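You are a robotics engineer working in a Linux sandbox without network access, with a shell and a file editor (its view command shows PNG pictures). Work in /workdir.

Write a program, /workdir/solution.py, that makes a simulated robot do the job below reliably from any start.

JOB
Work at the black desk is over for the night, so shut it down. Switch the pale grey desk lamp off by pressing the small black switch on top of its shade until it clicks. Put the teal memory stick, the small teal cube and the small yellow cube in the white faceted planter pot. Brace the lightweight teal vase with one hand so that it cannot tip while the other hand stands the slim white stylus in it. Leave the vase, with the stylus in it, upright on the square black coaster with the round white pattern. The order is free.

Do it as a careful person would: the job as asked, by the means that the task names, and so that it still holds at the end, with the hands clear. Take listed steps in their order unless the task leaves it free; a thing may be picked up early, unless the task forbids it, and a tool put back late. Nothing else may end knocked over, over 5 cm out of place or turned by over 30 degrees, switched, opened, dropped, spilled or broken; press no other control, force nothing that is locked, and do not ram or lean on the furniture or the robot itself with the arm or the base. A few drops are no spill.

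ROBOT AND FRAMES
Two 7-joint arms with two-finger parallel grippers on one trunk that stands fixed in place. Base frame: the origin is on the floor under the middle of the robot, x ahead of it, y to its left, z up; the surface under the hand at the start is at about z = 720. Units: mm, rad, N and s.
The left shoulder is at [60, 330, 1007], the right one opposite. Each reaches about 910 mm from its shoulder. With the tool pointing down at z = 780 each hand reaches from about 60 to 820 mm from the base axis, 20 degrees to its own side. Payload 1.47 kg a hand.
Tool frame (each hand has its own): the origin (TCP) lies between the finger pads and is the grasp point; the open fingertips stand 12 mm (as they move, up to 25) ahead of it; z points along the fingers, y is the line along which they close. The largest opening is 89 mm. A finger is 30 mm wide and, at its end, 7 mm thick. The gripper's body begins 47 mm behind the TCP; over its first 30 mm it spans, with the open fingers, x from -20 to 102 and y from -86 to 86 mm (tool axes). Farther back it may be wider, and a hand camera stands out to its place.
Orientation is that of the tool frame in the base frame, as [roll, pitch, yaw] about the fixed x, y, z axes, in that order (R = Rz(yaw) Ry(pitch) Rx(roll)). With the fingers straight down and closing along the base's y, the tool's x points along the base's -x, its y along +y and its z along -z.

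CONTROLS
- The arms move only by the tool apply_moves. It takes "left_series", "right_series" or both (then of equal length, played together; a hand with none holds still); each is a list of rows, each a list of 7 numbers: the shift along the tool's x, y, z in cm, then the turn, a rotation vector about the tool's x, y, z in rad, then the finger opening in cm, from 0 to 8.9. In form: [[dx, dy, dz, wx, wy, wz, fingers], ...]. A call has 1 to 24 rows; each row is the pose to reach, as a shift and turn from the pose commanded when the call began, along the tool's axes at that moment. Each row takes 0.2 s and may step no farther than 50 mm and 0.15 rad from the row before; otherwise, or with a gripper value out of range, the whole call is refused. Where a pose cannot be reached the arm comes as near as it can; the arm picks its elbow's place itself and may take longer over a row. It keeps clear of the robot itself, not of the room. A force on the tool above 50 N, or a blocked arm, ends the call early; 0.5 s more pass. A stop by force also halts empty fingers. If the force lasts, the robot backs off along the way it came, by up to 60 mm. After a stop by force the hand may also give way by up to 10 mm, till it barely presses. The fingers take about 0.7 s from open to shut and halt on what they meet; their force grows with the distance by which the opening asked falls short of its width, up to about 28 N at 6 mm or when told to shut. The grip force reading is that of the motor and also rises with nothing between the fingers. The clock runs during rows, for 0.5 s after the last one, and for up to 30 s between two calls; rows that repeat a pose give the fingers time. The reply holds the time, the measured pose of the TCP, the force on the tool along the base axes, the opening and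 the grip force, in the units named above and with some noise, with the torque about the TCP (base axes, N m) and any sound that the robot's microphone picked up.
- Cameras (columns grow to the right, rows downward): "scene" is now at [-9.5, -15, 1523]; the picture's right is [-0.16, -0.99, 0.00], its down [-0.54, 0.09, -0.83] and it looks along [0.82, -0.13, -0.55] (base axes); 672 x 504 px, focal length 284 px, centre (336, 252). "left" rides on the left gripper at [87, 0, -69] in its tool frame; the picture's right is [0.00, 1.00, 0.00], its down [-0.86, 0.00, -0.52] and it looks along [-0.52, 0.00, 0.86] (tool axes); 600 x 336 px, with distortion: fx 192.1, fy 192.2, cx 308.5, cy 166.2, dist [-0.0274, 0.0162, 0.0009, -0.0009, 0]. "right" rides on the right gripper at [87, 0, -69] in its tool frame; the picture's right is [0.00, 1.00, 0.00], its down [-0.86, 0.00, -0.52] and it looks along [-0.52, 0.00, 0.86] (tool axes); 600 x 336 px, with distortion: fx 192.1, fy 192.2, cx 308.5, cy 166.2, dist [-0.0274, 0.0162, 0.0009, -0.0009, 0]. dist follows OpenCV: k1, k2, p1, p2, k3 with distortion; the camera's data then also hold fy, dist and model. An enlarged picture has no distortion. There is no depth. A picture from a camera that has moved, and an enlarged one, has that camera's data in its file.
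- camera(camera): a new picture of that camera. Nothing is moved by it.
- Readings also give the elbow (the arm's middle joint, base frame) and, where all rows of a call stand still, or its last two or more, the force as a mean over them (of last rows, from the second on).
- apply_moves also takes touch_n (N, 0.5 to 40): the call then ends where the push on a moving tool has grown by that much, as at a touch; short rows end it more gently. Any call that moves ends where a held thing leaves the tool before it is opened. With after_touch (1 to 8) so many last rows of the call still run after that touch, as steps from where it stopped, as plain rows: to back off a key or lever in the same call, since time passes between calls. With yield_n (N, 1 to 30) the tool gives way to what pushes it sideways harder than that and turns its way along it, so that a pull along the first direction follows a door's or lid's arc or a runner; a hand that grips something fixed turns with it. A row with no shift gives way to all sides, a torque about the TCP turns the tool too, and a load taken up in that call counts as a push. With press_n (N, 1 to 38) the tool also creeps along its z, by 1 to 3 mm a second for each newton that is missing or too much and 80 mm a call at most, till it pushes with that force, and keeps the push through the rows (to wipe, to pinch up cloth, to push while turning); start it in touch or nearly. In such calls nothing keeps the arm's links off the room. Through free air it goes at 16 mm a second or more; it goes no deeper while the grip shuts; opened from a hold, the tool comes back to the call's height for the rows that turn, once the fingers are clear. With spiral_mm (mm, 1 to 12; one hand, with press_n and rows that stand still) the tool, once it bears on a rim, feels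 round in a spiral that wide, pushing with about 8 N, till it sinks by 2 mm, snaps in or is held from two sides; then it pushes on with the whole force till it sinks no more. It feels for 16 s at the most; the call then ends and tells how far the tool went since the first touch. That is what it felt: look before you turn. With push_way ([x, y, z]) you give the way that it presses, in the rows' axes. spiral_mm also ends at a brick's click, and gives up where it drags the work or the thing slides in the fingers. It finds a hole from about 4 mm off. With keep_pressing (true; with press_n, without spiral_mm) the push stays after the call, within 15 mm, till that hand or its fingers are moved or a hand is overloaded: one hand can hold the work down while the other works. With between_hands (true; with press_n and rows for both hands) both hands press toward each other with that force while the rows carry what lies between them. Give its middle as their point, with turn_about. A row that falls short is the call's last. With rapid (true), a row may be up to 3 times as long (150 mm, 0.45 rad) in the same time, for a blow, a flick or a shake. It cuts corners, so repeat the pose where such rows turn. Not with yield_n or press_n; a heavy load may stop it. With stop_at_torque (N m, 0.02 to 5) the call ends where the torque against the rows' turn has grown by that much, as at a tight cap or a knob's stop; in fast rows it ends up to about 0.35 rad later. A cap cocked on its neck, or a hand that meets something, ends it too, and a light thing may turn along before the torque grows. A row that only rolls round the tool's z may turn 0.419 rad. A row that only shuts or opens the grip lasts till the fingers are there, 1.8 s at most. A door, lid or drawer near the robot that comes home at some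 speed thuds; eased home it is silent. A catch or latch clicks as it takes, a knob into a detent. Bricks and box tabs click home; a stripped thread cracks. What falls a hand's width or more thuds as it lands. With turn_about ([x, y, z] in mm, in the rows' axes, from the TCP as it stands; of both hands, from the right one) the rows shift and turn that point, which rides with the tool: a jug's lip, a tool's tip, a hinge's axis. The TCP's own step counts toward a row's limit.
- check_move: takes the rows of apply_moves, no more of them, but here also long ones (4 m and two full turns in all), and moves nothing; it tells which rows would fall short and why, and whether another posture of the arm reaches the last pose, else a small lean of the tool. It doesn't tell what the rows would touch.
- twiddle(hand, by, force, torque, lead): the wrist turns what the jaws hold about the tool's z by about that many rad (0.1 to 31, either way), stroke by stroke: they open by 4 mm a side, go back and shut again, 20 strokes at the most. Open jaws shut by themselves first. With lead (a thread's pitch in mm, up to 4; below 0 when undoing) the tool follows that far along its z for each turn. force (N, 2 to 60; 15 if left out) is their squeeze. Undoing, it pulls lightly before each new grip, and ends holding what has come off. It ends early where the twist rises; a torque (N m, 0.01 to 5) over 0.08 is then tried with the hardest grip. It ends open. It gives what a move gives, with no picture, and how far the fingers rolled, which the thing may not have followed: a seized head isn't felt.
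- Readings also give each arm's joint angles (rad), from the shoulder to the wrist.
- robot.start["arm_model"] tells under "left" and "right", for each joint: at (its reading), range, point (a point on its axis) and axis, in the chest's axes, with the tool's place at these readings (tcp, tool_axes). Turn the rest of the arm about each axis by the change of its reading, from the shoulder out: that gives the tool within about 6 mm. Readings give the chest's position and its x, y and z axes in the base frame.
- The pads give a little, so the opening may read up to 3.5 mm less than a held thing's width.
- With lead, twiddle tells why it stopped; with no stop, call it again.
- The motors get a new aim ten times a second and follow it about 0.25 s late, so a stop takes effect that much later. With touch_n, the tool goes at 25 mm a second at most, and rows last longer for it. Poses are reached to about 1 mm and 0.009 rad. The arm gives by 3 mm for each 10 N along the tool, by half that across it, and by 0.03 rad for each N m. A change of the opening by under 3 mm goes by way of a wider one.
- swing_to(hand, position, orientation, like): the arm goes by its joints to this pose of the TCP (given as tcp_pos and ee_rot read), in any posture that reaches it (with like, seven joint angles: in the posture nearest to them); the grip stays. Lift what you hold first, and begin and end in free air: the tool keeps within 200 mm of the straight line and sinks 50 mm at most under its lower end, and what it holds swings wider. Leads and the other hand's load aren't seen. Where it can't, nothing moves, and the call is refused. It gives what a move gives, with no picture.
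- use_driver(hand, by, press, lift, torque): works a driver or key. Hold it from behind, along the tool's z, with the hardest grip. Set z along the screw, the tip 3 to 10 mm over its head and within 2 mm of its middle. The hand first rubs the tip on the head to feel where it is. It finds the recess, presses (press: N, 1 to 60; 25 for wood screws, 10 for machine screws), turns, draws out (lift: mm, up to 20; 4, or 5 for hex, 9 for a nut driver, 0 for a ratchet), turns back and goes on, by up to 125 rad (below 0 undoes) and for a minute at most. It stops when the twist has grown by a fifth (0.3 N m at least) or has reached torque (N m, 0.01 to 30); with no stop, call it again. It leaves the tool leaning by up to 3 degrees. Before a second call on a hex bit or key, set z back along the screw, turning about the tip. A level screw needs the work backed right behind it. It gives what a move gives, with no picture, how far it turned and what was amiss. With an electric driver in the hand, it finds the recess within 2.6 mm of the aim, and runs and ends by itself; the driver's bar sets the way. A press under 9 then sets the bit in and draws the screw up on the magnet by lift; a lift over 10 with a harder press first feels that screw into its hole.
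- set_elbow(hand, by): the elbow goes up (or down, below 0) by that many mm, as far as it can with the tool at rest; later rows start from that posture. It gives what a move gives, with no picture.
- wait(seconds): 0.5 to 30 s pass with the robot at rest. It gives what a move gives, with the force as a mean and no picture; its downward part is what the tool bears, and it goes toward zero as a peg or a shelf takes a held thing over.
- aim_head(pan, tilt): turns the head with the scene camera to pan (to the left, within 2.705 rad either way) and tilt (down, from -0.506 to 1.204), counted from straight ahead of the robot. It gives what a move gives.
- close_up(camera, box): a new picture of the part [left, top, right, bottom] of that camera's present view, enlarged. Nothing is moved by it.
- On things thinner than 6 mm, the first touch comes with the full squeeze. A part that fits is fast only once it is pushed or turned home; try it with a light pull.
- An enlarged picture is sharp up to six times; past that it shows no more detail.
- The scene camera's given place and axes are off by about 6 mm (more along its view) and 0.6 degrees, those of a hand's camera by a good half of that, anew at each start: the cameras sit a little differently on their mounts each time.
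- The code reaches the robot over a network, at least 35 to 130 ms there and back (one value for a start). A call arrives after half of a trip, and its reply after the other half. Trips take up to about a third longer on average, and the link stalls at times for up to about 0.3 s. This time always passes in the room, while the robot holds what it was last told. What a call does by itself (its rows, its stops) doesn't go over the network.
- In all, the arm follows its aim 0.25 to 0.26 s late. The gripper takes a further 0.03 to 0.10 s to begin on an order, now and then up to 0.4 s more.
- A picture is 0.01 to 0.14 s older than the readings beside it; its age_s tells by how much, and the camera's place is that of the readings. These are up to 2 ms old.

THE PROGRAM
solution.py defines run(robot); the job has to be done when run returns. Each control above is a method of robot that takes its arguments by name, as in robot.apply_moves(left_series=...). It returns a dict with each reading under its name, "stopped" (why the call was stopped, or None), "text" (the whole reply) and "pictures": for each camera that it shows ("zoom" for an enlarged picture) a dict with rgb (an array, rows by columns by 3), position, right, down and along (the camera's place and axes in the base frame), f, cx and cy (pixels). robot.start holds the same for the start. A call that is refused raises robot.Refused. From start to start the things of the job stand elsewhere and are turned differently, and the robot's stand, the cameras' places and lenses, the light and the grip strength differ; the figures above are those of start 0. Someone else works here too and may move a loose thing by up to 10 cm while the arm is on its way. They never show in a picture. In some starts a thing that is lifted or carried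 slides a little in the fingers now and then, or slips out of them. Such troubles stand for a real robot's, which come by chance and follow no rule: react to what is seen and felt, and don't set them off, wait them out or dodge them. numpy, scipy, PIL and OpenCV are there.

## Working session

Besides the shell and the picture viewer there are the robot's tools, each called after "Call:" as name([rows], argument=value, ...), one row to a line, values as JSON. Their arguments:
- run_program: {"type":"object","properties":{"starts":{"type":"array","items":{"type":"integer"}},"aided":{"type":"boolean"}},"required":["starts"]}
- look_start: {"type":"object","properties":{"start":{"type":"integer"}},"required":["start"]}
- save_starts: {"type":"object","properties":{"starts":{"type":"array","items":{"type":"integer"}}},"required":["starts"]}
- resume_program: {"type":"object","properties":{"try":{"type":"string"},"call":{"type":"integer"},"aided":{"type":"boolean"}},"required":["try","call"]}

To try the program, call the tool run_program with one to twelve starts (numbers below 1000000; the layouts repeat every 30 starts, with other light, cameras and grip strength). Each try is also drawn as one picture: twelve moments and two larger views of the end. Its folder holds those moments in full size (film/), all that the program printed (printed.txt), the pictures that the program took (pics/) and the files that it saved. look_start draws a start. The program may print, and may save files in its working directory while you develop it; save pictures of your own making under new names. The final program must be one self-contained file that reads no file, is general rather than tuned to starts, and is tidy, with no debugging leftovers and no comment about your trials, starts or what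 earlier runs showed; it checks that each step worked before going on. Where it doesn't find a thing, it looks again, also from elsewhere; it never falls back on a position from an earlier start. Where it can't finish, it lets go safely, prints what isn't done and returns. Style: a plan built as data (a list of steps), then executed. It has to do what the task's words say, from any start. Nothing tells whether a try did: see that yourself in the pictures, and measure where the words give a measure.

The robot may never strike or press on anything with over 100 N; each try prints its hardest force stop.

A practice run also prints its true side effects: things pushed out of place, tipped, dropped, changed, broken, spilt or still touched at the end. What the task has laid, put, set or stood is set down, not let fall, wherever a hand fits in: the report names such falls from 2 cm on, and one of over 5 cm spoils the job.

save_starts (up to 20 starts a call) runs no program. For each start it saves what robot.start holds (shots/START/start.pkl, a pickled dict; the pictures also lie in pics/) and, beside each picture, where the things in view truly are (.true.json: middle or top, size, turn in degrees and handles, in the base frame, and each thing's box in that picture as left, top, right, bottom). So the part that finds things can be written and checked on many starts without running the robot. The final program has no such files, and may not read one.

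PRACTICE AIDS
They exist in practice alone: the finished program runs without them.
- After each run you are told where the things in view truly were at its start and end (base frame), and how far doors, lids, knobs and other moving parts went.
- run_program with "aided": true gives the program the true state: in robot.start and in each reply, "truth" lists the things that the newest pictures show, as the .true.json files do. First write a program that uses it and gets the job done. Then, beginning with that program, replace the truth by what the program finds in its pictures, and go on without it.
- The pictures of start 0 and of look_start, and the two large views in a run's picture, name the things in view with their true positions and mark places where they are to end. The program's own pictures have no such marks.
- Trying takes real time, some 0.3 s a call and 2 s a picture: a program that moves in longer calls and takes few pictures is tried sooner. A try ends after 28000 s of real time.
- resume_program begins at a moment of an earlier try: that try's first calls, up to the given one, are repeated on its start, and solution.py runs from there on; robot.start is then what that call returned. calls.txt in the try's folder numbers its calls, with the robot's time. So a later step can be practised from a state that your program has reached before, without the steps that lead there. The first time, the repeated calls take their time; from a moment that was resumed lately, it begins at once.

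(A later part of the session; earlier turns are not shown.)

```bash
cd /workdir && cat src/10_geometry.py src/50_body.py src/25_route.py
```

```text
"""Shuts the black desk down for the night.

The lamp is switched off, the memory stick and both cubes go into the planter, the stylus is stood in the vase while
the left hand braces that, and the vase is left on the coaster. Everything is found in the pictures by fitting its
outline, and the arms are routed round a model of the furniture. PLAN, at the end, lists the steps.
Units are mm and rad; poses are 4 x 4 matrices in the base frame.
"""
import contextlib
import copy
import itertools
import math
import operator
from collections import namedtuple
from math import radians

import cv2
import numpy as np
from scipy import ndimage, spatial
from scipy.spatial.transform import Rotation

UP = np.array([0.0, 0.0, 1.0])
DESK_Z = 720.0
RANDOM = np.random.default_rng(0)


class Setback(Exception):
    """One go at a step did not work; the step may be tried again."""


class NoRoom(Setback):
    """The arm cannot get to where it is wanted."""


# ---------------------------------------------------------------- geometry

def unit(v):
    v = np.asarray(v, float)
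    return v / np.linalg.norm(v, axis=-1, keepdims=True)


def heading(angle):
    return np.array([math.cos(angle), math.sin(angle), 0.0])


def about(axis, angle):
    return Rotation.from_rotvec(np.asarray(axis, float) * angle).as_matrix()


def pose(rotation, position):
    result = np.eye(4)
    result[:3, :3], result[:3, 3] = rotation, position
    return result


def shifted(start, by):
    return pose(start[:3, :3], start[:3, 3] + by)


def carry(frame, points):
    return np.asarray(points, float) @ frame[:3, :3].T + frame[:3, 3]


def at_height(point, z):
    return np.array([point[0], point[1], z], float)


def at_level(tool, z):
    return pose(tool[:3, :3], at_height(tool[:3, 3], z))


def apart(a, b):
    """Distance in plan."""
    return math.hypot(a[0] - b[0], a[1] - b[1])


def tool_axes(facing, lean=0.0):
    """Fingers down, tool x along the heading `facing`; then the fingers lean towards that heading.

    A positive lean lifts the hand camera, a negative one puts it underneath."""
    x = heading(facing) * math.cos(lean) + UP * math.sin(lean)
    z = heading(facing) * math.sin(lean) - UP * math.cos(lean)
    return np.column_stack([x, np.cross(z, x), z])


def grasp(point, facing, lean, ahead=0.0):
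    """The tool pose that has the point so far ahead of its TCP."""
    axes = tool_axes(facing, lean)
    return pose(axes, point - ahead * axes[:, 2])


def backed(tool, by):
    return shifted(tool, -by * tool[:3, 2])


def wrapped(angle, period=2 * math.pi):
    return (angle + period / 2) % period - period / 2


def blend(a, b, shares):
    """Poses on the straight way from a to b."""
    turn = Rotation.from_matrix(a[:3, :3].T @ b[:3, :3]).as_rotvec()
    return [pose(a[:3, :3] @ about(turn, s), a[:3, 3] + s * (b[:3, 3] - a[:3, 3])) for s in shares]


def span(a, b):
    """Distance and angle between two poses."""
    return np.linalg.norm(b[:3, 3] - a[:3, 3]), Rotation.from_matrix(a[:3, :3].T @ b[:3, :3]).magnitude()


def beads(radius, *corners):
    """Balls (x, y, z, r) strung along a polyline."""
    points = [corners[0]]
    for a, b in zip(corners, corners[1:]):
        points += list(np.linspace(a, b, math.ceil(math.dist(a, b) / (1.2 * radius)) + 1)[1:])
    return np.column_stack([points, np.full(len(points), float(radius))])


class Solid:
    """A box, or with round_=True a cylinder about its own z, given by its middle and half sizes."""

    def __init__(self, middle, half, rotation=np.eye(3), round_=False):
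        self.middle, self.half = np.array(middle, float), np.array(half, float)
        self.rotation, self.round = rotation, round_

    def moved(self, frame):
        return Solid(carry(frame, self.middle), self.half, frame[:3, :3] @ self.rotation, self.round)

    def grown(self, by):
        return Solid(self.middle, self.half + by, self.rotation, self.round)

    def distance(self, points):
        local = np.abs((points - self.middle.astype(points.dtype)) @ self.rotation.astype(points.dtype))
        x, y, z = local[..., 0], local[..., 1], local[..., 2]
        over = [np.hypot(x, y) - self.half[0]] if self.round else [x - self.half[0], y - self.half[1]]
        over.append(z - self.half[2])
        return np.sqrt(sum(np.maximum(o, 0) ** 2 for o in over)) + np.minimum(np.maximum.reduce(over), 0)


def block(x, y, z, yaw=0.0, pitch=0.0):
    """A box from its ranges, then turned about its middle (degrees)."""
    ranges = np.array([x, y, z], float)
    rotation = Rotation.from_euler("yz", [pitch, yaw], degrees=True).as_matrix()
    return Solid(ranges.mean(1), np.ptp(ranges, axis=1) / 2, rotation)


def rod(a, b, radius):
    a, b = np.array(a, float), np.array(b, float)
    rotation = Rotation.align_vectors([b - a], [UP])[0].as_matrix()
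    return Solid((a + b) / 2, (radius, radius, math.dist(a, b) / 2), rotation, round_=True)


def gap_to(solids, points):
    """Distance from each point to the nearest of the solids."""
    gaps = np.full(points.shape[:-1], 999.0, points.dtype)
    for solid in solids:
        gaps = np.minimum(gaps, solid.distance(points))
    return gaps


# ---------------------------------------------------------------- moving

TRAVEL_OPENING = 40.0
OTHER = {"left": "right", "right": "left"}


class Body:
    """The robot with its newest readings, and motions that keep clear of what is known of the room."""

    def __init__(self, robot):
        self.robot, self.readings = robot, dict(robot.start)
        self.arms = {hand: Arm(hand, robot.start) for hand in ("left", "right")}
        self.openings = {hand: WIDE_OPEN for hand in self.arms}
        self.loads = {hand: None for hand in self.arms}
        self.desk_frame, self.lead, self.lead_give = np.eye(4), LEAD, LEAD_GIVE
        self.things, self.stowed, self.at_rest = {}, set(), False

    def call(self, name, **arguments):
        try:
            reply = getattr(self.robot, name)(**arguments)
        except self.robot.Refused as refusal:
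            raise Setback(f"{name} was refused: {refusal}") from refusal
        self.readings.update(reply)
        return reply

    def tool(self, hand):
        rotation = Rotation.from_euler("xyz", self.readings[hand + "_ee_rot"]).as_matrix()
        return pose(rotation, self.readings[hand + "_tcp_pos"])

    def joints(self, hand):
        return np.array(self.readings[hand + "_joint angles"])

    def width(self, hand):
        return self.readings[hand + "_opening"]

    def in_room(self, solids):
        return [solid.moved(self.desk_frame) for solid in solids]

    def obstacles(self, without=()):
        solids = TRUNK + self.in_room(solid for name, solid in FURNITURE.items() if name not in without)
        solids += [solid for name, thing in self.things.items() if name not in without for solid in thing.solids()]
        if "stylus" in self.stowed and "vase" not in without:
            solids.append(STYLUS_IN_VASE.moved(self.things["vase"].frame))
        return solids

    def space(self, hand, opening=None, without=(), other_at=None):
        """The hand's surroundings, less the named things; the other arm stands as now, or at all of other_at."""
        other = OTHER[hand]
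        postures = [self.joints(other)] if other_at is None else other_at
        balls = [self.arms[other].balls(posture[None], self.width(other), None if k else self.loads[other])
                 for k, posture in enumerate(postures)]
        other_balls = np.vstack([middles[0] for middles, _ in balls]), np.concatenate([radii for _, radii in balls])
        hanging = self.lead[self.lead[:, 2] > DESK_Z + 14]
        knots = hanging[np.linspace(0, len(hanging) - 1, 5).astype(int)]
        return Space(self.arms[hand], opening or max(self.width(hand), self.openings[hand]), self.loads[hand],
                     DESK_TOP.moved(self.desk_frame), self.obstacles(without), other_balls,
                     [rod(a, b, 2 * LEAD_RADIUS) for a, b in zip(knots, knots[1:])], self.lead_give)

    def fits(self, hand, space, way):
        """Whether the arm, from the posture that it has now, can follow the way."""
        return space.rate(self.joints(hand)[None], np.array([[self.tool(hand), *way[1:]]]), leap=1.3)[0][0] > LEAST_GAP - 6

    def reach(self, hand, ways, costs=0.0, work=None):
        """Chooses one of the tool ways, goes to its first pose, and gives its index.

        The ways are judged in the space `work`, the route there among all that is known."""
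        if self.openings[hand] > TRAVEL_OPENING + 10:
            self.grip(hand, TRAVEL_OPENING)
        ways, costs, work = np.array(ways), np.zeros(len(ways)) + costs, work or self.space(hand)
        options = work.rank(self.joints(hand), ways, costs)
        if not options:
            raise NoRoom(f"the {hand} arm has no room for it")
        for _ in range(4):
            now = self.joints(hand)
            route = Router(self.space(hand).excuse(now), work, ways, costs, options).search(now)
            if route is NO_ROUTE:
                break
            if all(self.follow(hand, leg) for leg in route.legs[:-1]):
                self.follow(hand, route.legs[-1])
                if self.fits(hand, work, ways[route.index]):
                    return route.index
        raise NoRoom(f"the {hand} arm finds no free way")

    def follow(self, hand, leg):
        """Goes one leg of a route, and tells whether the arm has come to stand as foreseen."""
        if leg.poses is None:
            self.call("swing_to", hand=hand, position=list(self.readings[hand + "_tcp_pos"]),
                      orientation=list(self.readings[hand + "_ee_rot"]), like=leg.posture.tolist())
        else:
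            self.move(hand, *leg.poses)
        return np.abs(self.joints(hand) - leg.posture).max() < 0.25

    def play(self, hand, poses, **options):
        """One row for each pose, in as few calls as may be; ends at the first stop."""
        self.at_rest = False
        for k in range(0, len(poses), 24):
            back = np.linalg.inv(self.tool(hand))
            rows = [[*(step[:3, 3] / 10).tolist(), *Rotation.from_matrix(step[:3, :3]).as_rotvec().tolist(),
                     self.openings[hand] / 10] for step in back @ np.array(poses[k:k + 24])]
            reply = self.call("apply_moves", **{hand + "_series": rows}, **options)
            if reply["stopped"]:
                break
        return reply

    def glide(self, hand, *goals, pace=40.0, **options):
        """Moves evenly through the goals, at most `pace` mm a row, and gives the reply."""
        keys = [self.tool(hand), *goals]
        lengths = [max(distance / pace, angle / 0.13, 1e-6) for distance, angle in map(span, keys, keys[1:])]
        marks = np.concatenate([[0], np.cumsum(lengths)])
        rows = np.interp(np.linspace(0, marks[-1], math.ceil(marks[-1]) + 1)[1:], marks, np.arange(len(keys)))
        legs = np.minimum(rows.astype(int), len(goals) - 1)
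        return self.play(hand, [blend(keys[k], keys[k + 1], [r - k])[0] for k, r in zip(legs, rows)], **options)

    def move(self, hand, *goals, pace=40.0):
        """A glide that has to arrive."""
        reply = self.glide(hand, *goals, pace=pace)
        distance, angle = span(self.tool(hand), goals[-1])
        if reply["stopped"] or distance > 8 or angle > 0.06:
            raise Setback(f"the {hand} hand did not arrive: {reply['stopped']}")

    def grip(self, hand, opening):
        self.openings[hand] = float(np.clip(opening, 0, WIDE_OPEN))
        self.play(hand, [self.tool(hand)])
        return self.width(hand)


# ---------------------------------------------------------------- finding a way

# A leg leads from one posture to another along a string of tool poses, or by a swing of the elbow (no poses).
Leg = namedtuple("Leg", "begin poses posture")
Route = namedtuple("Route", "cost posture legs index", defaults=[None])
NO_ROUTE = Route(math.inf, None, ())
ONLY_SHIFTS = pose(np.eye(3), np.ones(3)) - np.eye(4)
SHARES = np.linspace(0, 1, 41)[:, None]


class Router:
    """Searches for a route through the space `free` to the start of one of the ways, to be followed in `work`."""

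    def __init__(self, free, work, ways, costs, options):
        self.arm, self.free, self.work, self.ways, self.costs = free.arm, free, work, ways, costs
        self.goals = np.array([option.postures[0] for option in options])
        self.goal_costs = np.array([option.cost for option in options])
        self.goal_index = np.array([option.index for option in options])

    def search(self, now):
        """Tries the direct route first, then grows a tree of detours. Gives the best route found."""
        stages = [Route(0.0, now, ())]
        ideal, best = self.hopes(stages).min(), self.finish(stages, 60)
        for slack in (2.5, 4.5, 8.0, math.inf, math.inf, math.inf):
            if best.cost < ideal + slack:
                break
            stages += self.swivels(stages) + self.branches(stages, 160)
            best = min(best, self.finish(stages, 360), key=cost_of)
        return best

    def hopes(self, stages):
        """What each stage (rows) would cost in all if it led straight on to each goal (columns)."""
        postures = np.array([stage.posture for stage in stages])
        so_far = np.array([stage.cost for stage in stages])
        return 0.6 * so_far[:, None] + effort(postures[:, None], self.goals) + self.goal_costs

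    def draw(self, stages, count, spread):
        """Promising pairs of a stage and a goal, drawn by lot."""
        hopes = self.hopes(stages)
        odds = np.exp((hopes.min() - hopes) / spread).ravel()
        chosen, goals = np.divmod(RANDOM.choice(odds.size, count, p=odds / odds.sum()), len(self.goals))
        return [stages[k] for k in chosen], goals

    def sweep(self, begin, end):
        """The tool's poses while the joints go evenly from each posture to its partner."""
        lines = begin[:, None] + SHARES * (end - begin)[:, None]
        return self.arm.tool_poses(lines.reshape(-1, 7)).reshape(len(begin), -1, 4, 4)

    def travel(self, begin, poses):
        """The cost of following each string of poses (infinite if it is not free), the last posture and its room."""
        gap, strain, postures = self.free.rate(begin, poses[:, ::2], on_desk=False)
        arrival, places = postures[:, -1], poses[:, :, :3, 3]
        room = self.free.clearance(arrival)
        ends = np.minimum(self.free.clearance(begin), room)
        cost = (effort(arrival, begin) + 3 * np.maximum(1 - gap / np.clip(ends, 5, 40), 0) ** 2 + 0.5 * strain
                + np.linalg.norm(np.diff(places, axis=1), axis=2).sum(1) / 1500)
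        if self.free.load is not None:
            off_desk = self.free.desk.distance(places * (1, 1, 0) + UP * (DESK_Z - 60))
            cost += np.maximum(off_desk + 40, 0).mean(1) / 25 + (places[..., 2].max(1) - places[:, [0, -1], 2].max(1)) / 100
        cost[(gap < np.minimum(ends - 2, 12)) | (gap <= -10)] = np.inf
        return cost, arrival, room

    def finish(self, stages, count):
        """The best of so many last legs: as the joints would go, or straight, or bowed."""
        chosen, goals = self.draw(stages, count, 0.8)
        begin, index = np.array([stage.posture for stage in chosen]), self.goal_index[goals]
        poses = self.sweep(begin, self.goals[goals])
        poses[:, -1] = self.ways[index, 0]
        places = poses[:, :, :3, 3]
        straight = places[:, :1] + SHARES * (places[:, -1:] - places[:, :1])
        bows = np.zeros((count, 1, 3))
        bows[1::3] = UP * RANDOM.uniform(10, 120, (len(bows[1::3]), 1, 1))
        bows[30:] += RANDOM.normal(0, 70, bows[30:].shape) * RANDOM.random((count - 30, 1, 1))
        places[0::3], places[1::3] = straight[0::3], straight[1::3]
        places += bows * (4 * SHARES * (1 - SHARES)) ** 0.7
        cost, arrival, room = self.travel(begin, poses)
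        gap, strain, _ = self.work.rate(arrival, self.ways[index])
        gap = np.minimum(gap, room)
        cost += [stage.cost for stage in chosen] + self.costs[index] + np.where(gap < LEAST_GAP, np.inf, tightness(gap, strain))
        best = NO_ROUTE
        for k in np.argsort(cost)[:6]:
            if cost[k] + 0.3 < best.cost:
                legs = chosen[k].legs + (Leg(begin[k], poses[k, 1:], arrival[k]),)
                best = min(best, Route(cost[k] + self.doubt(legs), arrival[k], legs, index[k]), key=cost_of)
        return best

    def doubt(self, legs):
        """What legs cost more where the elbow's course hangs on trifles; infinite if it may then meet something."""
        begin, poses, arrival = map(np.array, zip(*[leg for leg in legs if leg.poses is not None] * 6))
        nudged, _ = self.arm.solve(begin + RANDOM.normal(0, 0.04, begin.shape), self.arm.tool_poses(begin), 4)
        gap, _, postures = self.free.rate(nudged, poses + RANDOM.normal(0, 2, (len(poses), 1, 4, 4)) * ONLY_SHIFTS, False)
        least = np.minimum(np.minimum(self.free.clearance(nudged), self.free.clearance(arrival)), 12) - 10
        return math.inf if (gap < least).any() else 3 * max(np.abs(postures[:, -1] - arrival).max() - 0.15, 0)

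    def branches(self, stages, count):
        """New stages in free air: some of the joints go part of the way to a goal, and all stray a little."""
        chosen, goals = self.draw(stages, count, 1.5)
        begin = np.array([stage.posture for stage in chosen])
        shares = np.clip(RANDOM.uniform(-0.5, 1.5, (count, 3)), 0, 1)[:, [0, 0, 0, 0, 1, 1, 2]]
        end = begin + shares * (self.goals[goals] - begin) + RANDOM.normal(0, 0.3, begin.shape)
        poses = self.sweep(begin, np.clip(end, self.arm.low + 0.2, self.arm.high - 0.2))
        cost, arrival, room = self.travel(begin, poses)
        return [Route(stage.cost + cost[k] + 0.3, arrival[k], stage.legs + (Leg(begin[k], poses[k, 1:], arrival[k]),))
                for k, stage in enumerate(chosen) if np.isfinite(cost[k]) and room[k] > 20]

    def swivels(self, stages):
        """New stages that the elbow can swing to, in short swings and well clear of everything."""
        found = []
        for stage in {id(stage): stage for stage in self.draw(stages, 8, 1.0)[0]}.values():
            for side in (-1, 1):
                way, legs = self.arm.swivels(stage.posture, side), stage.legs
                gaps = np.minimum.accumulate(self.free.clearance(way))
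                for posture in way[:max(0, np.count_nonzero(gaps >= np.clip(gaps[0] - 1, 12, 25)) - 1)][5::5]:
                    legs += (Leg(None, None, posture),)
                    found.append(Route(stage.cost + 0.6 + 0.25 * (len(legs) - len(stage.legs)), posture, legs))
        return found
```

```bash
cd /workdir && cat src/20_arm.py; cat dev/p_log.py dev/p_cmp.py dev/lg.sh dev/data.py dev/w3.py
```

```text
# ---------------------------------------------------------------- the robot's body

# Balls round each link of the upright right arm, from its shoulder; the left arm is the mirror image.
LINK_BALLS = [
    beads(56, (0, 0, -230), (0, 0, -110)),
    beads(58, (0, 0, -60), (0, 0, 0), (0, 40, 0)),
    beads(56, (0, 80, 0), (0, 75, 115), (0, 0, 130), (0, 0, 190)),
    beads(54, (20, 0, 240), (52, 15, 293), (52, -35, 293)),
    beads(53, (52, -78, 293), (-25, -72, 352), (-25, 0, 352), (-25, 0, 470)),
    beads(46, (-25, 0, 520), (-25, -55, 575), (-25, -55, 635)),
    beads(49, (-25, 5, 640), (-98, 0, 636), (-98, 0, 700)),
]
HAND_BALLS = np.vstack([
    beads(43, (0, 0, -135), (0, 0, -112)),
    beads(31, (0, -22, -85), (0, 22, -85)),
    beads(21, (0, -32, -63), (0, 32, -63)),
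    beads(14, (42, 0, -122), (72, 0, -98)),
    beads(24, (92, -7, -78), (92, 7, -78)),
])
TRUNK = [block((-135, 175), (-450, 450), (600, 745)), rod((-75, 0, 740), (-75, 0, 1450), 50),
         rod((-50, 0, 1430), (-50, 0, 1620), 100)]
WIDE_OPEN, LEAST_GAP = 89.0, 2.0
Option = namedtuple("Option", "cost index postures")
cost_of = operator.attrgetter("cost")


def tip_reach(opening):
    """How far the fingertips stand ahead of the TCP; they swing forward as they close."""
    return -29.5 + math.sqrt(54.8 ** 2 - max(opening / 2 - 8.5, 0) ** 2)


def finger_balls(opening):
    """Balls round both fingers and their links, in the tool frame."""
    half, tip = opening / 2, tip_reach(opening)
    one = [(x, half + 3.5, tip - back, 4) for x in (-11, 0, 11) for back in (4, 18)]
    one += [(0, half + 6, tip - 17, 8), (0, half + 3, tip - 34, 12), (0, half + 10, tip - 52, 13),
            (0, half + 26, tip - 64, 12), (0, half + 37, tip - 74, 12)]
    return np.vstack([one, np.array(one) * (1, -1, 1, 1)])


class Arm:
    """Kinematics of one arm, on whole batches of postures."""

    def __init__(self, hand, start):
        model = start["arm_model"][hand]
        chest = pose(np.array(start["chest axes"], float).T, start["chest position"])
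        self.points = carry(chest, model["point"])
        self.axes = unit(np.array(model["axis"]) @ chest[:3, :3].T)
        self.cross = np.array([np.cross(np.eye(3), axis) for axis in self.axes])
        self.home = np.array(model["at"])
        self.low, self.high = np.array(model["range"]).T
        self.tool = chest @ pose(Rotation.from_matrix(np.array(model["tool_axes"]).T).as_matrix(), model["tcp"])
        self.shoulder = self.points[0]
        mirror = np.array([1, 1 if hand == "right" else -1, 1])
        upright = self.frames(np.zeros((1, 7)))[0]
        self.link_points = [carry(np.linalg.inv(frame), balls[:, :3] * mirror + self.shoulder)
                            for frame, balls in zip(upright, LINK_BALLS)]
        self.link_radii = np.concatenate([balls[:, 3] for balls in LINK_BALLS])
        self.link_of = np.concatenate([np.full(len(balls), k) for k, balls in enumerate(LINK_BALLS)])

    def frames(self, q):
        """How the base and each link have moved from the home posture: (n, 8, 4, 4)."""
        angle = (q - self.home)[:, :, None, None]
        turn = np.eye(3) + np.sin(angle) * self.cross + (1 - np.cos(angle)) * (self.cross @ self.cross)
        joint = np.tile(np.eye(4), (len(q), 8, 1, 1))
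        joint[:, 1:, :3, :3] = turn
        joint[:, 1:, :3, 3] = self.points - (turn @ self.points[:, :, None])[..., 0]
        for k in range(2, 8):
            joint[:, k] = joint[:, k - 1] @ joint[:, k]
        return joint

    def tool_poses(self, q):
        return self.frames(q)[:, 7] @ self.tool

    def jacobian(self, frames):
        """The tool's shift (in units of 300 mm) and turn for each joint: (n, 7, 6)."""
        tcp = (frames[:, 7] @ self.tool)[:, None, :3, 3]
        axes = (frames[:, :7, :3, :3] @ self.axes[:, :, None])[..., 0]
        points = (frames[:, :7, :3, :3] @ self.points[:, :, None])[..., 0] + frames[:, :7, :3, 3]
        return np.concatenate([np.cross(axes, tcp - points) / 300, axes], axis=2)

    def solve(self, q, goals, rounds):
        """Least joint motion from q towards the goal poses, as the arm itself goes. Gives q and 'reached'."""
        for _ in range(rounds):
            frames = self.frames(q)
            tool = frames[:, 7] @ self.tool
            shift = (goals[..., :3, 3] - tool[:, :3, 3]) / 300
            turn = Rotation.from_matrix(goals[..., :3, :3] @ tool[:, :3, :3].transpose(0, 2, 1)).as_rotvec()
            error = np.hstack([shift, turn])
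            jacobian = self.jacobian(frames)
            damped = jacobian.transpose(0, 2, 1) @ jacobian + 1e-3 * np.eye(6)
            step = (jacobian @ np.linalg.solve(damped, error[..., None]))[..., 0]
            step /= np.maximum(np.abs(step).max(1, keepdims=True) / 0.5, 1)
            q = np.clip(q + step, self.low + 0.02, self.high - 0.02)
        return q, np.abs(error).max(1) < 0.004

    def swivels(self, q, side):
        """The postures, 0.1 rad apart, through which the elbow swings to one side with the tool at rest."""
        goal, way, direction = self.tool_poses(q[None]), [q], None
        for _ in range(16):
            null = np.linalg.svd(self.jacobian(self.frames(way[-1][None]))[0].T)[2][-1]
            direction = null * (side * np.sign(null[0] + 1e-9) if direction is None else np.sign(null @ direction))
            after, reached = self.solve(way[-1][None] + 0.1 * direction / np.abs(direction).max(), goal, 3)
            if not reached[0]:
                break
            way.append(after[0])
        return np.array(way)

    def balls(self, q, opening, load=None):
        """Middles (n, m, 3) and radii of the balls round links, hand, fingers and load, in this order."""
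        frames = self.frames(q)
        on_tool = np.vstack([HAND_BALLS, finger_balls(opening)] + ([] if load is None else [load]))
        groups = self.link_points + [carry(self.tool, on_tool[:, :3])]
        middles = [points @ frames[:, k, :3, :3].transpose(0, 2, 1) + frames[:, k, None, :3, 3]
                   for k, points in enumerate(groups)]
        return np.concatenate(middles, axis=1).astype(np.float32), np.concatenate([self.link_radii, on_tool[:, 3]])


def ball_gaps(a, a_radii, b, b_radii):
    """Smallest gap between two sets of balls, for each posture of the batch."""
    square = (a * a).sum(-1)[..., :, None] + (b * b).sum(-1)[..., None, :] - 2 * a @ np.swapaxes(b, -1, -2)
    gaps = np.sqrt(np.maximum(square, 0)) - (a_radii[:, None] + b_radii).astype(np.float32)
    return gaps.min(axis=(-1, -2))


def softened(gap, give):
    """The gap to something that gives way by so much: better kept, but a bar only beyond that."""
    return LEAST_GAP + 12 + np.maximum(gap, gap * 12 / give)


def tightness(gap, strain=0.0):
    return 8 * (1 - np.minimum(gap, 30) / 30) ** 2 + 4 * strain


def effort(a, b):
    """The cost of going from one posture to another."""
    return np.abs(a - b) @ (0.3, 0.5, 0.3, 0.3, 0.2, 0.2, 0.12)


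class Space:
    """What one arm, with its fingers and load as given, has to keep clear of."""

    def __init__(self, arm, opening, load, desk, solids, other_balls, soft, give):
        self.arm, self.opening, self.load = arm, opening, load
        self.desk, self.solids, self.other_balls, self.soft, self.give = desk, solids, other_balls, soft, give

    def clearance(self, q, on_desk=False):
        """Smallest gap for each posture. With on_desk, fingers and load may come right down to the desk."""
        middles, radii = self.arm.balls(q, self.opening, self.load)
        link = np.concatenate([self.arm.link_of, np.full(len(radii) - len(self.arm.link_of), 7)])
        fingers = len(self.arm.link_of) + len(HAND_BALLS)
        gaps = self.desk.distance(middles) - radii
        if on_desk:
            gaps[:, fingers:] = np.where(gaps[:, fingers:] > -4, 99, gaps[:, fingers:])
        moving = link > 1
        points, gaps = middles[:, moving], gaps[:, moving]
        least = np.minimum(gaps, gap_to(self.solids, points) - radii[moving]).min(1)
        least = np.minimum(least, softened((gap_to(self.soft, points) - radii[moving]).min(1), self.give))
        for near, far in ((link <= 2, link >= 5), ((link == 3) | (link == 4), link == 7)):
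            least = np.minimum(least, ball_gaps(middles[:, near], radii[near], middles[:, far], radii[far]))
        return np.minimum(least, ball_gaps(points, radii[moving], *self.other_balls))

    def excuse(self, q):
        """Trims the margin of whatever the arm already stands too near to at this posture."""
        middles, radii = self.arm.balls(q[None], self.opening, self.load)
        moving = np.count_nonzero(self.arm.link_of <= 1)
        gaps = [(solid.distance(middles[0]) - radii)[moving:].min() for solid in self.solids]
        self.solids = [solid.grown(min(gap - 3, 0)) for solid, gap in zip(self.solids, gaps)]
        return self

    def rate(self, q, ways, on_desk=True, leap=0.7):
        """Follows tool ways (n, steps, 4, 4) from postures q. Gives the least gap, the strain and the postures.

        A way fails where a joint would have to turn by more than `leap` in one step."""
        gap, strain = self.clearance(q, on_desk), self.strain(q)
        postures = np.repeat(q[:, None], ways.shape[1], axis=1)
        for k in range(1, ways.shape[1]):
            live = np.flatnonzero(gap > -10)
            if not len(live):
                break
            before = postures[live, k - 1]
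            after, reached = self.arm.solve(before, ways[live, k], 4)
            smooth = reached & (np.abs(after - before).max(1) < leap)
            gap[live] = np.where(smooth, np.minimum(gap[live], self.clearance(after, on_desk)), -99)
            strain[live] = np.maximum(strain[live], self.strain(after))
            postures[live, k:] = after[:, None]
        return gap, strain, postures

    def strain(self, q):
        """Grows near the joints' limits and as the elbow comes straight."""
        room = np.minimum(q - self.arm.low, self.arm.high - q)
        return (np.maximum(1 - room / 0.35, 0) ** 2).sum(1) + np.maximum(1 - q[:, 3] / 0.7, 0) ** 2

    def rank(self, now, ways, costs=0.0):
        """Rates tool ways (n, steps, 4, 4), each from several postures; gives the options that work, best first."""
        ways, tries = np.array(ways), int(np.clip(800 // len(ways), 6, 60))
        index = np.repeat(np.arange(len(ways)), tries)
        seeds = RANDOM.uniform(self.arm.low, self.arm.high, (len(index), 7)) * (0.7, 0.5, 0.5, 1, 0.8, 0.8, 1)
        seeds[::tries] = now
        for k in (1, 2):
            seeds[k::tries, :6] = now[:6]
        first, reached = self.arm.solve(seeds, ways[index, 0], 25)
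        index, first = index[reached], first[reached]
        if not len(index):
            return []
        gap, strain, postures = self.rate(first, ways[index])
        cost = (np.zeros(len(ways)) + costs)[index] + tightness(gap, strain)
        return [Option(cost[k], index[k], postures[k]) for k in np.argsort(cost) if gap[k] >= LEAST_GAP]


# ---- logging (practice only)
import time as _time, json as _json
_call0=Body.call
def _call(self,name,**k):
    t=_time.time(); think=t-getattr(self,'_t',t)
    try: r=_call0(self,name,**k)
    except Setback as e:
        print('   !',e); raise
    self.n=getattr(self,'n',0)+1; self._t=_time.time()
    h=k.get('hand') or ('left' if 'left_series' in k else 'right')
    std=('time','left_','right_','chest','head pan',"right joints allow","left joints allow","stopped in")
    extra=[l[:100] for l in r['text'].split('\n') if l and not l.startswith(std)]
    if name in('swing_to','apply_moves','wait','set_elbow'):
        print(f"  [{self.n}] t={r.get('time')} ({think:.0f}+{_time.time()-t:.0f}s) {name[:5]} {h[0]}{len(k.get(h+'_series',[]))} {np.round(r[h+'_tcp_pos'],1).tolist()} F={r.get(h+'_mean force',r[h+'_ft_force'])} w={r[h+'_opening']} q={np.round(r[h+'_joint angles'],1).tolist()}", (r['stopped'] or '')[:110], extra or '')
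    else:
        self.pic=getattr(self,'pic',0)+bool(r.get('pictures'))
        print(f"  [{self.n}] {name} {k.get('camera','')} pic {self.pic}")
    seen={}
    for t in r.get('truth',[]):
        if t['name'] in ('memory stick','printed planter','printed vase','stylus','coaster','test cube'):
            key=t['name']+('2' if t['name'] in seen else ''); seen[key]=t['centre']
    was=getattr(self,'_was',{})
    if 'test cube2' not in seen: seen.pop('test cube',None)
    held=[x.name for x in getattr(self,'held',{}).values() if x]
    for key,c in seen.items():
        if key in was and math.dist(c,was[key])>2.5 and not any(n.split()[-1] in key for n in held): print('      MOVED',key,was[key],'->',c)
    self._was={**was,**seen}
    return r
Body.call=_call
def _note(self,*what):
    keep={kk:(v.tolist() if hasattr(v,'tolist') else v) for kk,v in self.readings.items() if kk not in('pictures','arm_model','text')}
    keep.update(what=what,pic=getattr(self,'pic',0),desk=self.desk_frame.tolist(),cubes=getattr(self,'_cubes',None),stowed=sorted(self.stowed),
        things={n:[*t.foot,t.yaw] for n,t in self.things.items()},held={h:x and [x.name,x.frame.tolist()] for h,x in self.held.items()})
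    open('state.jsonl','a').write(_json.dumps(keep)+'\n')
Body.note=_note
_fol=Body.follow
def _follow(self,hand,leg):
    r=_fol(self,hand,leg); d=np.abs(self.joints(hand)-leg.posture).max()
    if d>.1: print('       posture off by %.2f'%d)
    return r
Body.follow=_follow
for _n in ('switch_lamp_off','stow','pick','carry_vase','stand_stylus','lower_stylus','park','put_aside','put_vase_aside','recover','brace_vase'):
    if hasattr(Worker,_n):
        def _w(self,*a,_f=getattr(Worker,_n),_n=_n,**k):
            print('==',_n,*[np.round(x) if isinstance(x,np.ndarray) and x.ndim==1 else x if isinstance(x,str) else '' for x in a]); return _f(self,*a,**k)
        setattr(Worker,_n,_w)

# ---- perception against truth (practice only)
_TN={'memory stick':'memory stick','planter':'printed planter','vase':'printed vase','stylus':'stylus','coaster':'coaster','teal cube':'test cube','yellow cube':'test cube'}
def _err(self,thing):
    c=[t for t in self.readings.get('truth',[]) if t['name']==_TN[thing.name]]
    s=f"{thing.name} {thing.foot[:2].round().tolist()} {math.degrees(thing.yaw):.0f}"
    if not c: return s
    t=min(c,key=lambda t:apart(t['centre'],thing.foot)); d=(thing.foot-t['centre'])[:2]
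    return s+f" err {d.round(1).tolist()} {math.degrees(wrapped(thing.yaw-radians(t['yaw']),2*math.pi/KINDS[thing.name].sides)):.0f}"+(' BAD' if np.linalg.norm(d)>14 else '')
def _wrap(name,tell):
    f=getattr(Watcher,name)
    def w(self,*a,**k):
        r=f(self,*a,**k); print('    >>',name,tell(self,r,*a)); self.note(name,*[x if isinstance(x,str) else x.tolist() for x in a if isinstance(x,(str,np.ndarray))]); return r
    setattr(Watcher,name,w)
def _leadtxt(self): return 'lead y '+str((carry(np.linalg.inv(self.desk_frame),self.lead)[::8,1]-LEAD[::8,1]).round().tolist())
def _tr(self,*names): return [(t['name'],t['centre'],t.get('tilt')) for t in self.readings.get('truth',[]) if t['name'] in names]
_wrap('find_desk',lambda s,r:(s.desk_frame[:3,3].round(1),round(math.degrees(math.atan2(s.desk_frame[1,0],s.desk_frame[0,0])),1)))
_wrap('align_desk',lambda s,r,p:(p.round(1),s.desk_frame[:3,3].round(1),s.camera_errors['scene'].round(1),[t for t in s.readings.get('truth',[]) if 'switch' in t['name']]))
_wrap('calibrate',lambda s,r,h:s.camera_errors[h].round(1))
_wrap('sight_switch',lambda s,r,v:len(r))
_wrap('lamp_glow',lambda s,r:round(float(r),3))
_wrap('survey',lambda s,r:'; '.join(_err(s,t) for t in s.things.values())+f' stowed {sorted(s.stowed)} '+_leadtxt(s))
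_wrap('scan',lambda s,r,*a:'; '.join(_err(s,t) for t in s.things.values()))
_wrap('glance',lambda s,r,h,n:(_err(s,r) if r else n+' NOT SEEN')+(' '+_leadtxt(s) if n not in BULKY else ''))
_wrap('seen_in_planter',lambda s,r,n:(r,_tr(s,_TN[n],'printed planter')))
_wrap('seen_in_vase',lambda s,r,h:(r,_tr(s,'stylus','printed vase')))
_wrap('sight_stylus',lambda s,r,t,d:(r[0].round(1),'tip',t.round(1),r[1].round(1),'down',d.round(2),r[2].round(2),'middle',carry(s.tool('right'),r[1]-STYLUS_HALF*r[2]).round(1),_tr(s,'stylus','printed vase')))
_seek0=Watcher.seek
def _seek(self,view,name,*a,**k):
    r=_seek0(self,view,name,*a,**k); print(f'       seek {name} {r[0]:.2f}',end=''); return r
Watcher.seek=_seek
#!/bin/bash
# brief log: lg.sh run [all]
f=/workdir/runs/$1/printed.txt
if [ -n "$2" ]; then grep -v "MOVED stylus" $f | sed -e 's/ q=\[[^]]*\]//; s/stopped in row \([0-9]*\) (\(right\|left\) hand): the force on the tool changed by as much.*/TOUCH \1/; s/np.True_/T/; s/np.False_/F/; s/array//g' | cut -c1-${3:-200}
else grep -v "MOVED stylus\|apply [lr]\|== park\| pic [0-9]" $f | sed -e 's/       seek//g; s/np.True_/T/; s/np.False_/F/; s/array//g; s/printed //g; s/memory //g; s/\.0\([],]\)/\1/g; s/ lead y .*//' | cut -c1-420; fi
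"the saved pictures with truth"
import sys,os,glob,time; sys.path.insert(0,'/workdir/dev')
from util import *
def load_src(upto='99'):
    S={}; exec(compile(''.join(open(f).read() for f in sorted(glob.glob('/workdir/src/*.py')) if os.path.basename(f)[:2]<=upto),'src','exec'),S); return S
TN={'memory stick':'memory stick','printed planter':'planter','printed vase':'vase','stylus':'stylus','coaster':'coaster'}
def named(truth,cubes):
    out={TN[t['name']]:t for t in truth if t['name'] in TN}; c=[t for t in truth if t['name']=='test cube']
    if len(c)==2 and cubes: out.update(zip(cubes,c))
    return out
def notes(run):
    pics=[f for f in sorted(glob.glob(f'/workdir/runs/{run}/pics/*.png')) if '/000_' not in f]; s=int(run.split('start')[1])
    a,t=stand(s); desk=np.eye(4); desk[:3,:3]=Rz(a); desk[:3,3]=t+Rz(a)@[280,-395,0]; cubes=None
    for l in open(f'/workdir/runs/{run}/state.jsonl'):
        n=json.loads(l); n['file']=pics[n['pic']-1]; n['true_desk']=desk; n['T']=named(n.get('truth',[]),n.get('cubes')); n['run']=run; n['tag']=run+'/'+os.path.basename(n['file'])[:-4]; yield n
def runs(): return [os.path.basename(os.path.dirname(f)) for f in sorted(glob.glob('/workdir/runs/*/state.jsonl')) if os.path.basename(os.path.dirname(f))>='008']
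def draw(S,view,marks,frame,im,col=(255,0,255),k=1):
    for m in marks:
        on,_=S['outlines'](view.pixels(S['carry'](frame,m.corners))[None],48)
        for p in on[0]: cv2.circle(im,tuple(np.clip((p+.5)*k-.5,-999,9999).round().astype(int)),0 if k<3 else 1,col,-1)
def tool_of(n,h):
    from scipy.spatial.transform import Rotation
    T=np.eye(4); T[:3,:3]=Rotation.from_euler('xyz',n[h+'_ee_rot']).as_matrix(); T[:3,3]=n[h+'_tcp_pos']; return T
"replay the Watcher on saved pictures"
from data import *
S=load_src('55'); globals().update(S)
def watcher(n):
    s=int(n['run'].split('start')[1]); st=pickle.load(open(f'/workdir/shots/{s%30}/start.pkl','rb'))
    class R: start=st
    w=Watcher(R); w.readings.update({k:v for k,v in n.items() if k.startswith(('left','right'))}); w.move_desk(n['true_desk']); w.stowed=set(n['stowed'])
    w.things={k:Thing(k,v[:3],v[3]) for k,v in n['things'].items()}
    w.look=w.look_closely=lambda *a: View(loadpic(n['file'])); return w
def err(n,name,th):
    t=n['T'].get(name); return f"{name.replace('memory ','')[:6]}({th.foot[0]-t['centre'][0]:.0f},{th.foot[1]-t['centre'][1]:.0f})" if t else name+'?'
seek0=Watcher.seek; SC=[]
def seek(self,v,name,*a):
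    r=seek0(self,v,name,*a); SC.append(f"{name.replace('memory ','')[:3]}{r[0]:.2f}"+('' if r[1] else '-')); return r
Watcher.seek=seek
if __name__=='__main__':
 kinds=sys.argv[1:]
 for run in runs():
  for n in notes(run):
    k=n['what'][0]
    if k not in kinds: continue
    w=watcher(n); t0=time.time(); SC.clear(); out=''
    if k=='switch':
        l=w.sight_switch(w.look()); g=carry(n['true_desk'],SWITCH_PLACE); out=[(p+d*((g-p)@d)-g).round(1) for p,d in l]
    if k=='glow': out=w.lamp_glow()
    if k=='survey': w.survey(); out=' '.join(err(n,a,b) for a,b in w.things.items())+f' stowed {len(w.stowed)}/{len(n["stowed"])}'
    if k=='spot':
        if n['what'][2] not in w.things: continue
        old=dict(w.things); th=w.glance(*n['what'][1:]); out=(err(n,n['what'][2],th) if th else 'NONE '+n['what'][2])+' '+' '.join('moved '+err(n,a,b) for a,b in w.things.items() if b is not old[a])
    if k=='inplanter': out={a:w.seen_in_planter(a) for a in('teal cube','yellow cube')},n['what'][1]
    if k=='invase': out=w.seen_in_vase('left')
    if k=='hanging':
        m,tip,down=w.sight_stylus(np.array(n['what'][1]),np.array(n['what'][2])); out=(m-n['T']['vase']['centre']).round(1),(carry(w.tool('right'),tip)-n['T']['stylus']['centre']).round(1),(tip-n['what'][1]).round(1),(down-n['what'][2]).round(3)
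    print(n['tag'][4:],f'{time.time()-t0:.1f}s',out,' '.join(SC))
```

```bash
cd /workdir && cat /tmp/f2.py; cat dev/sub.py; ls runs; dev/lg.sh 012_start31 | cut -c1-330 | head -90
```

```text
import sys; sys.path.insert(0,'/workdir/dev')
from data import *
S=load_src('55'); globals().update(S)
def feats(v,th):
    L=v.tint('white'); rd=lambda xs,ys: v.read(L,v.pixels(carry(th.frame,corners(xs,ys,(5,))).reshape(len(xs),len(ys),3)))
    mid=np.nanmedian(rd(np.arange(-60,61,5),(0,)))
    ends=[np.nanmedian(rd(e*np.arange(55,70,3),(0,)))-np.median(rd(e*np.arange(90,110,3),np.arange(-5,6)).max(1)) for e in(1,-1)]
    flat=np.nanmedian(rd(np.arange(-60,61,5),(0,))[:,0]-rd(np.arange(-60,61,5),(-3,3)).mean(1))
    return f'bright {mid-np.percentile(L,97):.2f} abs {np.exp(mid/4)-25:.0f} ends {np.sort(ends).round(1)} flat {flat:.2f}'
for run in runs():
    for n in notes(run):
        k=n['what'][0]
        if k not in('survey','scan','glance','spot') or k in('glance','spot') and n['what'][2]!='stylus' or 'stylus' not in n['T']: continue
        v=View(loadpic(n['file'])); c=np.array(n['T']['stylus']['centre'])
        if c[2]<740: sc,th=find_thing(v,'stylus',c,25,lambda p:np.ones(len(p),bool)); tag='TRUE '
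        else: sc,th=find_thing(v,'stylus',carry(n['true_desk'],(220,330,720)),260,lambda p:abs(carry(np.linalg.inv(n['true_desk']),p)[:,1]-335)<70); tag='false'
        if th and sc>.6: print(tag,n['tag'],f'{sc:.2f}',feats(v,th))
for s in range(30):
    st=pickle.load(open(f'/workdir/shots/{s}/start.pkl','rb')); v=View(st['pictures']['scene'])
    t=[t for t in json.load(open(f'/workdir/shots/{s}/pics/000_scene.true.json'))['things'] if t['name']=='stylus']
    if t:
        sc,th=find_thing(v,'stylus',np.array(t[0]['centre']),25,lambda p:np.ones(len(p),bool))
        if th and sc>.6: print('TRUE0',s,f'{sc:.2f}',feats(v,th))
def sub(p,*pairs):
    p='/workdir/'+p; s=open(p).read()
    for a,b in zip(pairs[::2],pairs[1::2]):
        assert s.count(a)==1,(p,a,s.count(a)); s=s.replace(a,b)
    open(p,'w').write(s)
def between(p,a,b,new):
    p='/workdir/'+p; s=open(p).read(); assert s.count(a)==1,(a,s.count(a)); i=s.index(a); j=s.index(b,i+1) if b else len(s)
    open(p,'w').write(s[:i]+new+s[j:])
003_start0
004_start0
005_start0
006_start0
007_start0
008_start0
009_start0
010_start31
010_start47
010_start59
011_start0
012_start31
012_start4
012_start7
    >> calibrate [3.3 3.  1.3]
    >> calibrate [ 0.5 -2.7  0. ]
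    >> find_desk (([ 224.5, -343.3,    0. ]), -0.3)
== switch_lamp_off
    >> sight_switch 1
    >> sight_switch 1
    >> align_desk (([ 699.5, -197.9, 1421.4]), ([ 228.6, -343.2,    0. ]), ([4.1, 0.1, 0. ]), [{'name': 'desk lamp switch', 'centre': [701, -197, 1421], 'handles': [[700, -197, 1423]], 'moves': 'slides', 'axis': [0.36, 0.21, -0.91], 'now': -0, 'shut_open': [0, 2]}])
       posture off by 0.12
    >> lamp_glow 0.895
    >> lamp_glow 0.685
== stow teal cube
 vase 0.98 planter 0.95 coaster 0.96 stylus 0.92 yellow cube 0.89 teal cube 0.94 stick 0.93    >> survey vase [405, -206] 0 err [-0.1, 3.4] -0; planter [492, -85] -4 err [-0.8, 1.6] -0; coaster [589, -159] 0 err [-1.4, 1.5] -0; stylus [297, -42] 9 err [0.9, 1.8] 0; yellow cube [274, -177] 53 err [1.3, 3.6] -1; teal cube [298, 41
== pick teal cube  
 vase 0.27 planter 0.41 teal cube 0.94    >> glance teal cube [296, 38] 56 err [-0.1, -1.4] 0
 vase 0.86 planter 0.76    >> glance planter [492, -87] -5 err [-0.6, -0.1] 0
    >> seen_in_planter (T, [('planter', [492, -87, 752], 0), ('test cube', [491, -87, 735], 0), ('test cube', [273, -181, 731], 0)])
== stow yellow cube
== pick yellow cube  
 vase 0.20 planter 0.77 yellow cube 0.87    >> glance yellow cube [273, -180] 53 err [0.4, 0.7] -1
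 vase 0.25 planter 0.82    >> glance planter [491, -87] -4 err [-0.9, 0.5] -0
    >> seen_in_planter (T, [('planter', [492, -87, 752], 0), ('test cube', [491, -87, 735], 0), ('test cube', [492, -87, 757], 0)])
== stow stick
== pick stick  
== pick stick  
 vase 0.12 planter 0.22 stick 0.97    >> glance stick [411, 6] 13 err [1.1, -0.9] 2
== put_aside
== pick stick  
 vase 0.25 planter 0.14 stick 0.96    >> glance stick [289, -126] 159 err [1.6, -0] 0
 vase 0.41 planter 0.73    >> glance planter [492, -88] -3 err [-0.3, -1.4] -0
    >> seen_in_planter (T, [('stick', [492, -88, 772], 0), ('planter', [492, -87, 752], 0)])
== stand_stylus
== carry_vase [ 354. -269.  720.]
  [73] t=168.8 (16+22s) swing r0 [464, -98.1, 848.1] F=[0.7, -0.3, -0.8] w=25.0 q=[0.5, 0.2, -0, 2.2, 0, 0.8, 0.2]  
  [74] t=170.1 (0+3s) swing r0 [464.2, -98, 848.2] F=[-0.4, 0.3, -0.1] w=25.0 q=[1.1, 0.2, -0.6, 2.2, 0.1, 0.8, 0.1]  
 planter 0.46 vase 0.95    >> glance vase [404, -208] 0 err [-1.2, 0.6] -0
== pick stylus  
 vase 0.73 planter 0.23 stylus 0.97    >> glance stylus [296, -43] 9 err [-0.4, 0.6] 0
== brace_vase 
  [100] t=236.3 (0+4s) swing l0 [257.8, 256.1, 1017.7] F=[-0.1, -0.5, 0.8] w=40.2 q=[0.9, -0.1, -0.4, 2.1, -0.1, 2.1, -1.8]  
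  [101] t=237.6 (0+4s) swing l0 [257.9, 256, 1017.7] F=[0.4, 0.9, 0.1] w=40.2 q=[0.3, -0.1, 0.1, 2.1, -0.1, 2.1, -1.8]  
  [102] t=238.9 (0+3s) swing l0 [257.8, 256, 1017.8] F=[-1, 0.6, -0.5] w=40.2 q=[0, -0.1, 0.4, 2.1, -0.1, 2.1, -1.8]  
       posture off by 0.22
       posture off by 0.13
 planter 0.23 vase 0.92    >> glance vase [355, -271] 0 err [0.7, -1.1] -0
== lower_stylus [-140.   -0.   53.] [-1. -0.  0.]
    >> sight_stylus (([ 353.8, -271.5,  840. ]), 'tip', ([-139.8,   -0.3,   53.2]), ([-139.8,   -0.3,   53.2]), 'down', ([-0.98, -0.  ,  0.21]), ([-0.98, -0.  ,  0.21]), 'middle', ([ 353.9, -269.5,  950.6]), [('vase', [354, -272, 780], 0), ('stylus', [354, -270, 950], 90)])
    >> seen_in_vase (T, [('vase', [354, -272, 780], 0), ('stylus', [356, -266, 807], 93)])
== carry_vase [ 589. -159.  724.]
 planter 0.12 vase 0.75    >> glance vase [354, -270] 0 err [0.1, 1.8] -0
 planter 0.00 coaster 0.00    >> glance coaster NOT SEEN
 vase 0.86 planter 0.97 coaster 0.50 stylus 0.91 yellow cube 0.24 teal cube 0.32 stick 0.43    >> survey vase [592, -160] 0 err [0.3, 0.1] -0; planter [492, -86] -4 err [-0.3, 0.9] -0; coaster [589, -158] 0 err [-0.9, 2] 0; stylus [725, -0] 179 err [131.4, 154.8] -58 BAD stowed ['stick', 'teal cube', 'yellow cube']
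== stand_stylus
== carry_vase [ 284. -199.  720.]
 planter 0.61 vase 0.78    >> glance vase [591, -160] 0 err [-0.8, -0.3] -0
== pick stylus  
== pick stylus  
== pick stylus  
== pick stylus  
Setback: the right hand has no room to take the stylus.
== recover
 vase 0.89 planter 0.96 coaster 0.96 stylus 0.46 yellow cube 0.25 teal cube 0.42 stick 0.42    >> survey vase [287, -195] 0 err [0.5, 3.9] 0; planter [492, -86] -4 err [-0.3, 1.2] 0; coaster [589, -159] 0 err [-1.4, 1.5] -0 stowed ['stick', 'teal cube', 'yellow cube']
== stand_stylus
 vase 0.90 planter 0.96 coaster 0.96 stylus 0.46 yellow cube 0.24 teal cube 0.43 stick 0.43    >> survey vase [287, -195] 0 err [0.7, 4] 0; planter [492, -86] -4 err [-0.3, 1.2] 0; coaster [589, -159] 0 err [-1.4, 1.5] -0 stowed ['stick', 'teal cube', 'yellow cube']
 stylus 0.68    >> scan vase [287, -195] 0 err [0.7, 4] 0; planter [492, -86] -4 err [-0.3, 1.2] 0; coaster [589, -159] 0 err [-1.4, 1.5] -0
       posture off by 0.14
 stylus 0.64    >> scan vase [287, -195] 0 err [0.7, 4] 0; planter [492, -86] -4 err [-0.3, 1.2] 0; coaster [589, -159] 0 err [-1.4, 1.5] -0
 stylus 0.62    >> scan vase [287, -195] 0 err [0.7, 4] 0; planter [492, -86] -4 err [-0.3, 1.2] 0; coaster [589, -159] 0 err [-1.4, 1.5] -0
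 stylus 0.49    >> scan vase [287, -195] 0 err [0.7, 4] 0; planter [492, -86] -4 err [-0.3, 1.2] 0; coaster [589, -159] 0 err [-1.4, 1.5] -0
 stylus 0.77    >> scan vase [287, -195] 0 err [0.7, 4] 0; planter [492, -86] -4 err [-0.3, 1.2] 0; coaster [589, -159] 0 err [-1.4, 1.5] -0; stylus [296, -19] 5 err [5.6, 178] -15 BAD
== pick stylus  
== pick stylus  
== pick stylus  
 vase 0.55 planter 0.15 stylus 0.68    >> glance stylus NOT SEEN
Setback: the stylus is not where it was.
== recover
 vase 0.89 planter 0.97 coaster 0.96 stylus 0.45 yellow cube 0.23 teal cube 0.42 stick 0.42    >> survey vase [287, -195] 0 err [0.9, 3.9] 0; planter [492, -86] -4 err [-0.1, 1.2] 0; coaster [589, -159] 0 err [-1.4, 1.3] -0 stowed ['stick', 'teal cube', 'yellow cube']
== stand_stylus
 vase 0.89 planter 0.97 coaster 0.96 stylus 0.45 yellow cube 0.23 teal cube 0.42 stick 0.43    >> survey vase [287, -195] 0 err [0.9, 3.7] 0; planter [492, -86] -4 err [-0.3, 1.2] -0; coaster [589, -159] 0 err [-1.4, 1.5] -0 stowed ['stick', 'teal cube', 'yellow cube']
 stylus 0.61    >> scan vase [287, -195] 0 err [0.9, 3.7] 0; planter [492, -86] -4 err [-0.3, 1.2] -0; coaster [589, -159] 0 err [-1.4, 1.5] -0
 stylus 0.65    >> scan vase [287, -195] 0 err [0.9, 3.7] 0; planter [492, -86] -4 err [-0.3, 1.2] -0; coaster [589, -159] 0 err [-1.4, 1.5] -0
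 stylus 0.48    >> scan vase [287, -195] 0 err [0.9, 3.7] 0; planter [492, -86] -4 err [-0.3, 1.2] -0; coaster [589, -159] 0 err [-1.4, 1.5] -0
 stylus 0.71    >> scan vase [287, -195] 0 err [0.9, 3.7] 0; planter [492, -86] -4 err [-0.3, 1.2] -0; coaster [589, -159] 0 err [-1.4, 1.5] -0
 stylus 0.74    >> scan vase [287, -195] 0 err [0.9, 3.7] 0; planter [492, -86] -4 err [-0.3, 1.2] -0; coaster [589, -159] 0 err [-1.4, 1.5] -0
Setback: not to be found: stylus.
== recover
       posture off by 0.10
 vase 0.90 planter 0.96 coaster 0.96 stylus 0.86 yellow cube 0.24 teal cube 0.41 stick 0.43    >> survey vase [287, -196] 0 err [0.5, 3.5] 0; planter [492, -86] -4 err [-0.1, 1.1] -0; coaster [589, -159] -0 err [-1.2, 1.5] -0; stylus [736, 0] 179 err [445.6, 197.1] -21 BAD stowed ['stick', 'teal cube', 'yellow cube']
== carry_vase [ 589. -159.  724.]
 planter 0.80 vase 0.81    >> glance vase [284, -199] 0 err [-2.1, -0.2] 0
 planter 0.12 coaster 0.70    >> glance coaster [588, -161] -1 err [-2, -0.9] -0
```

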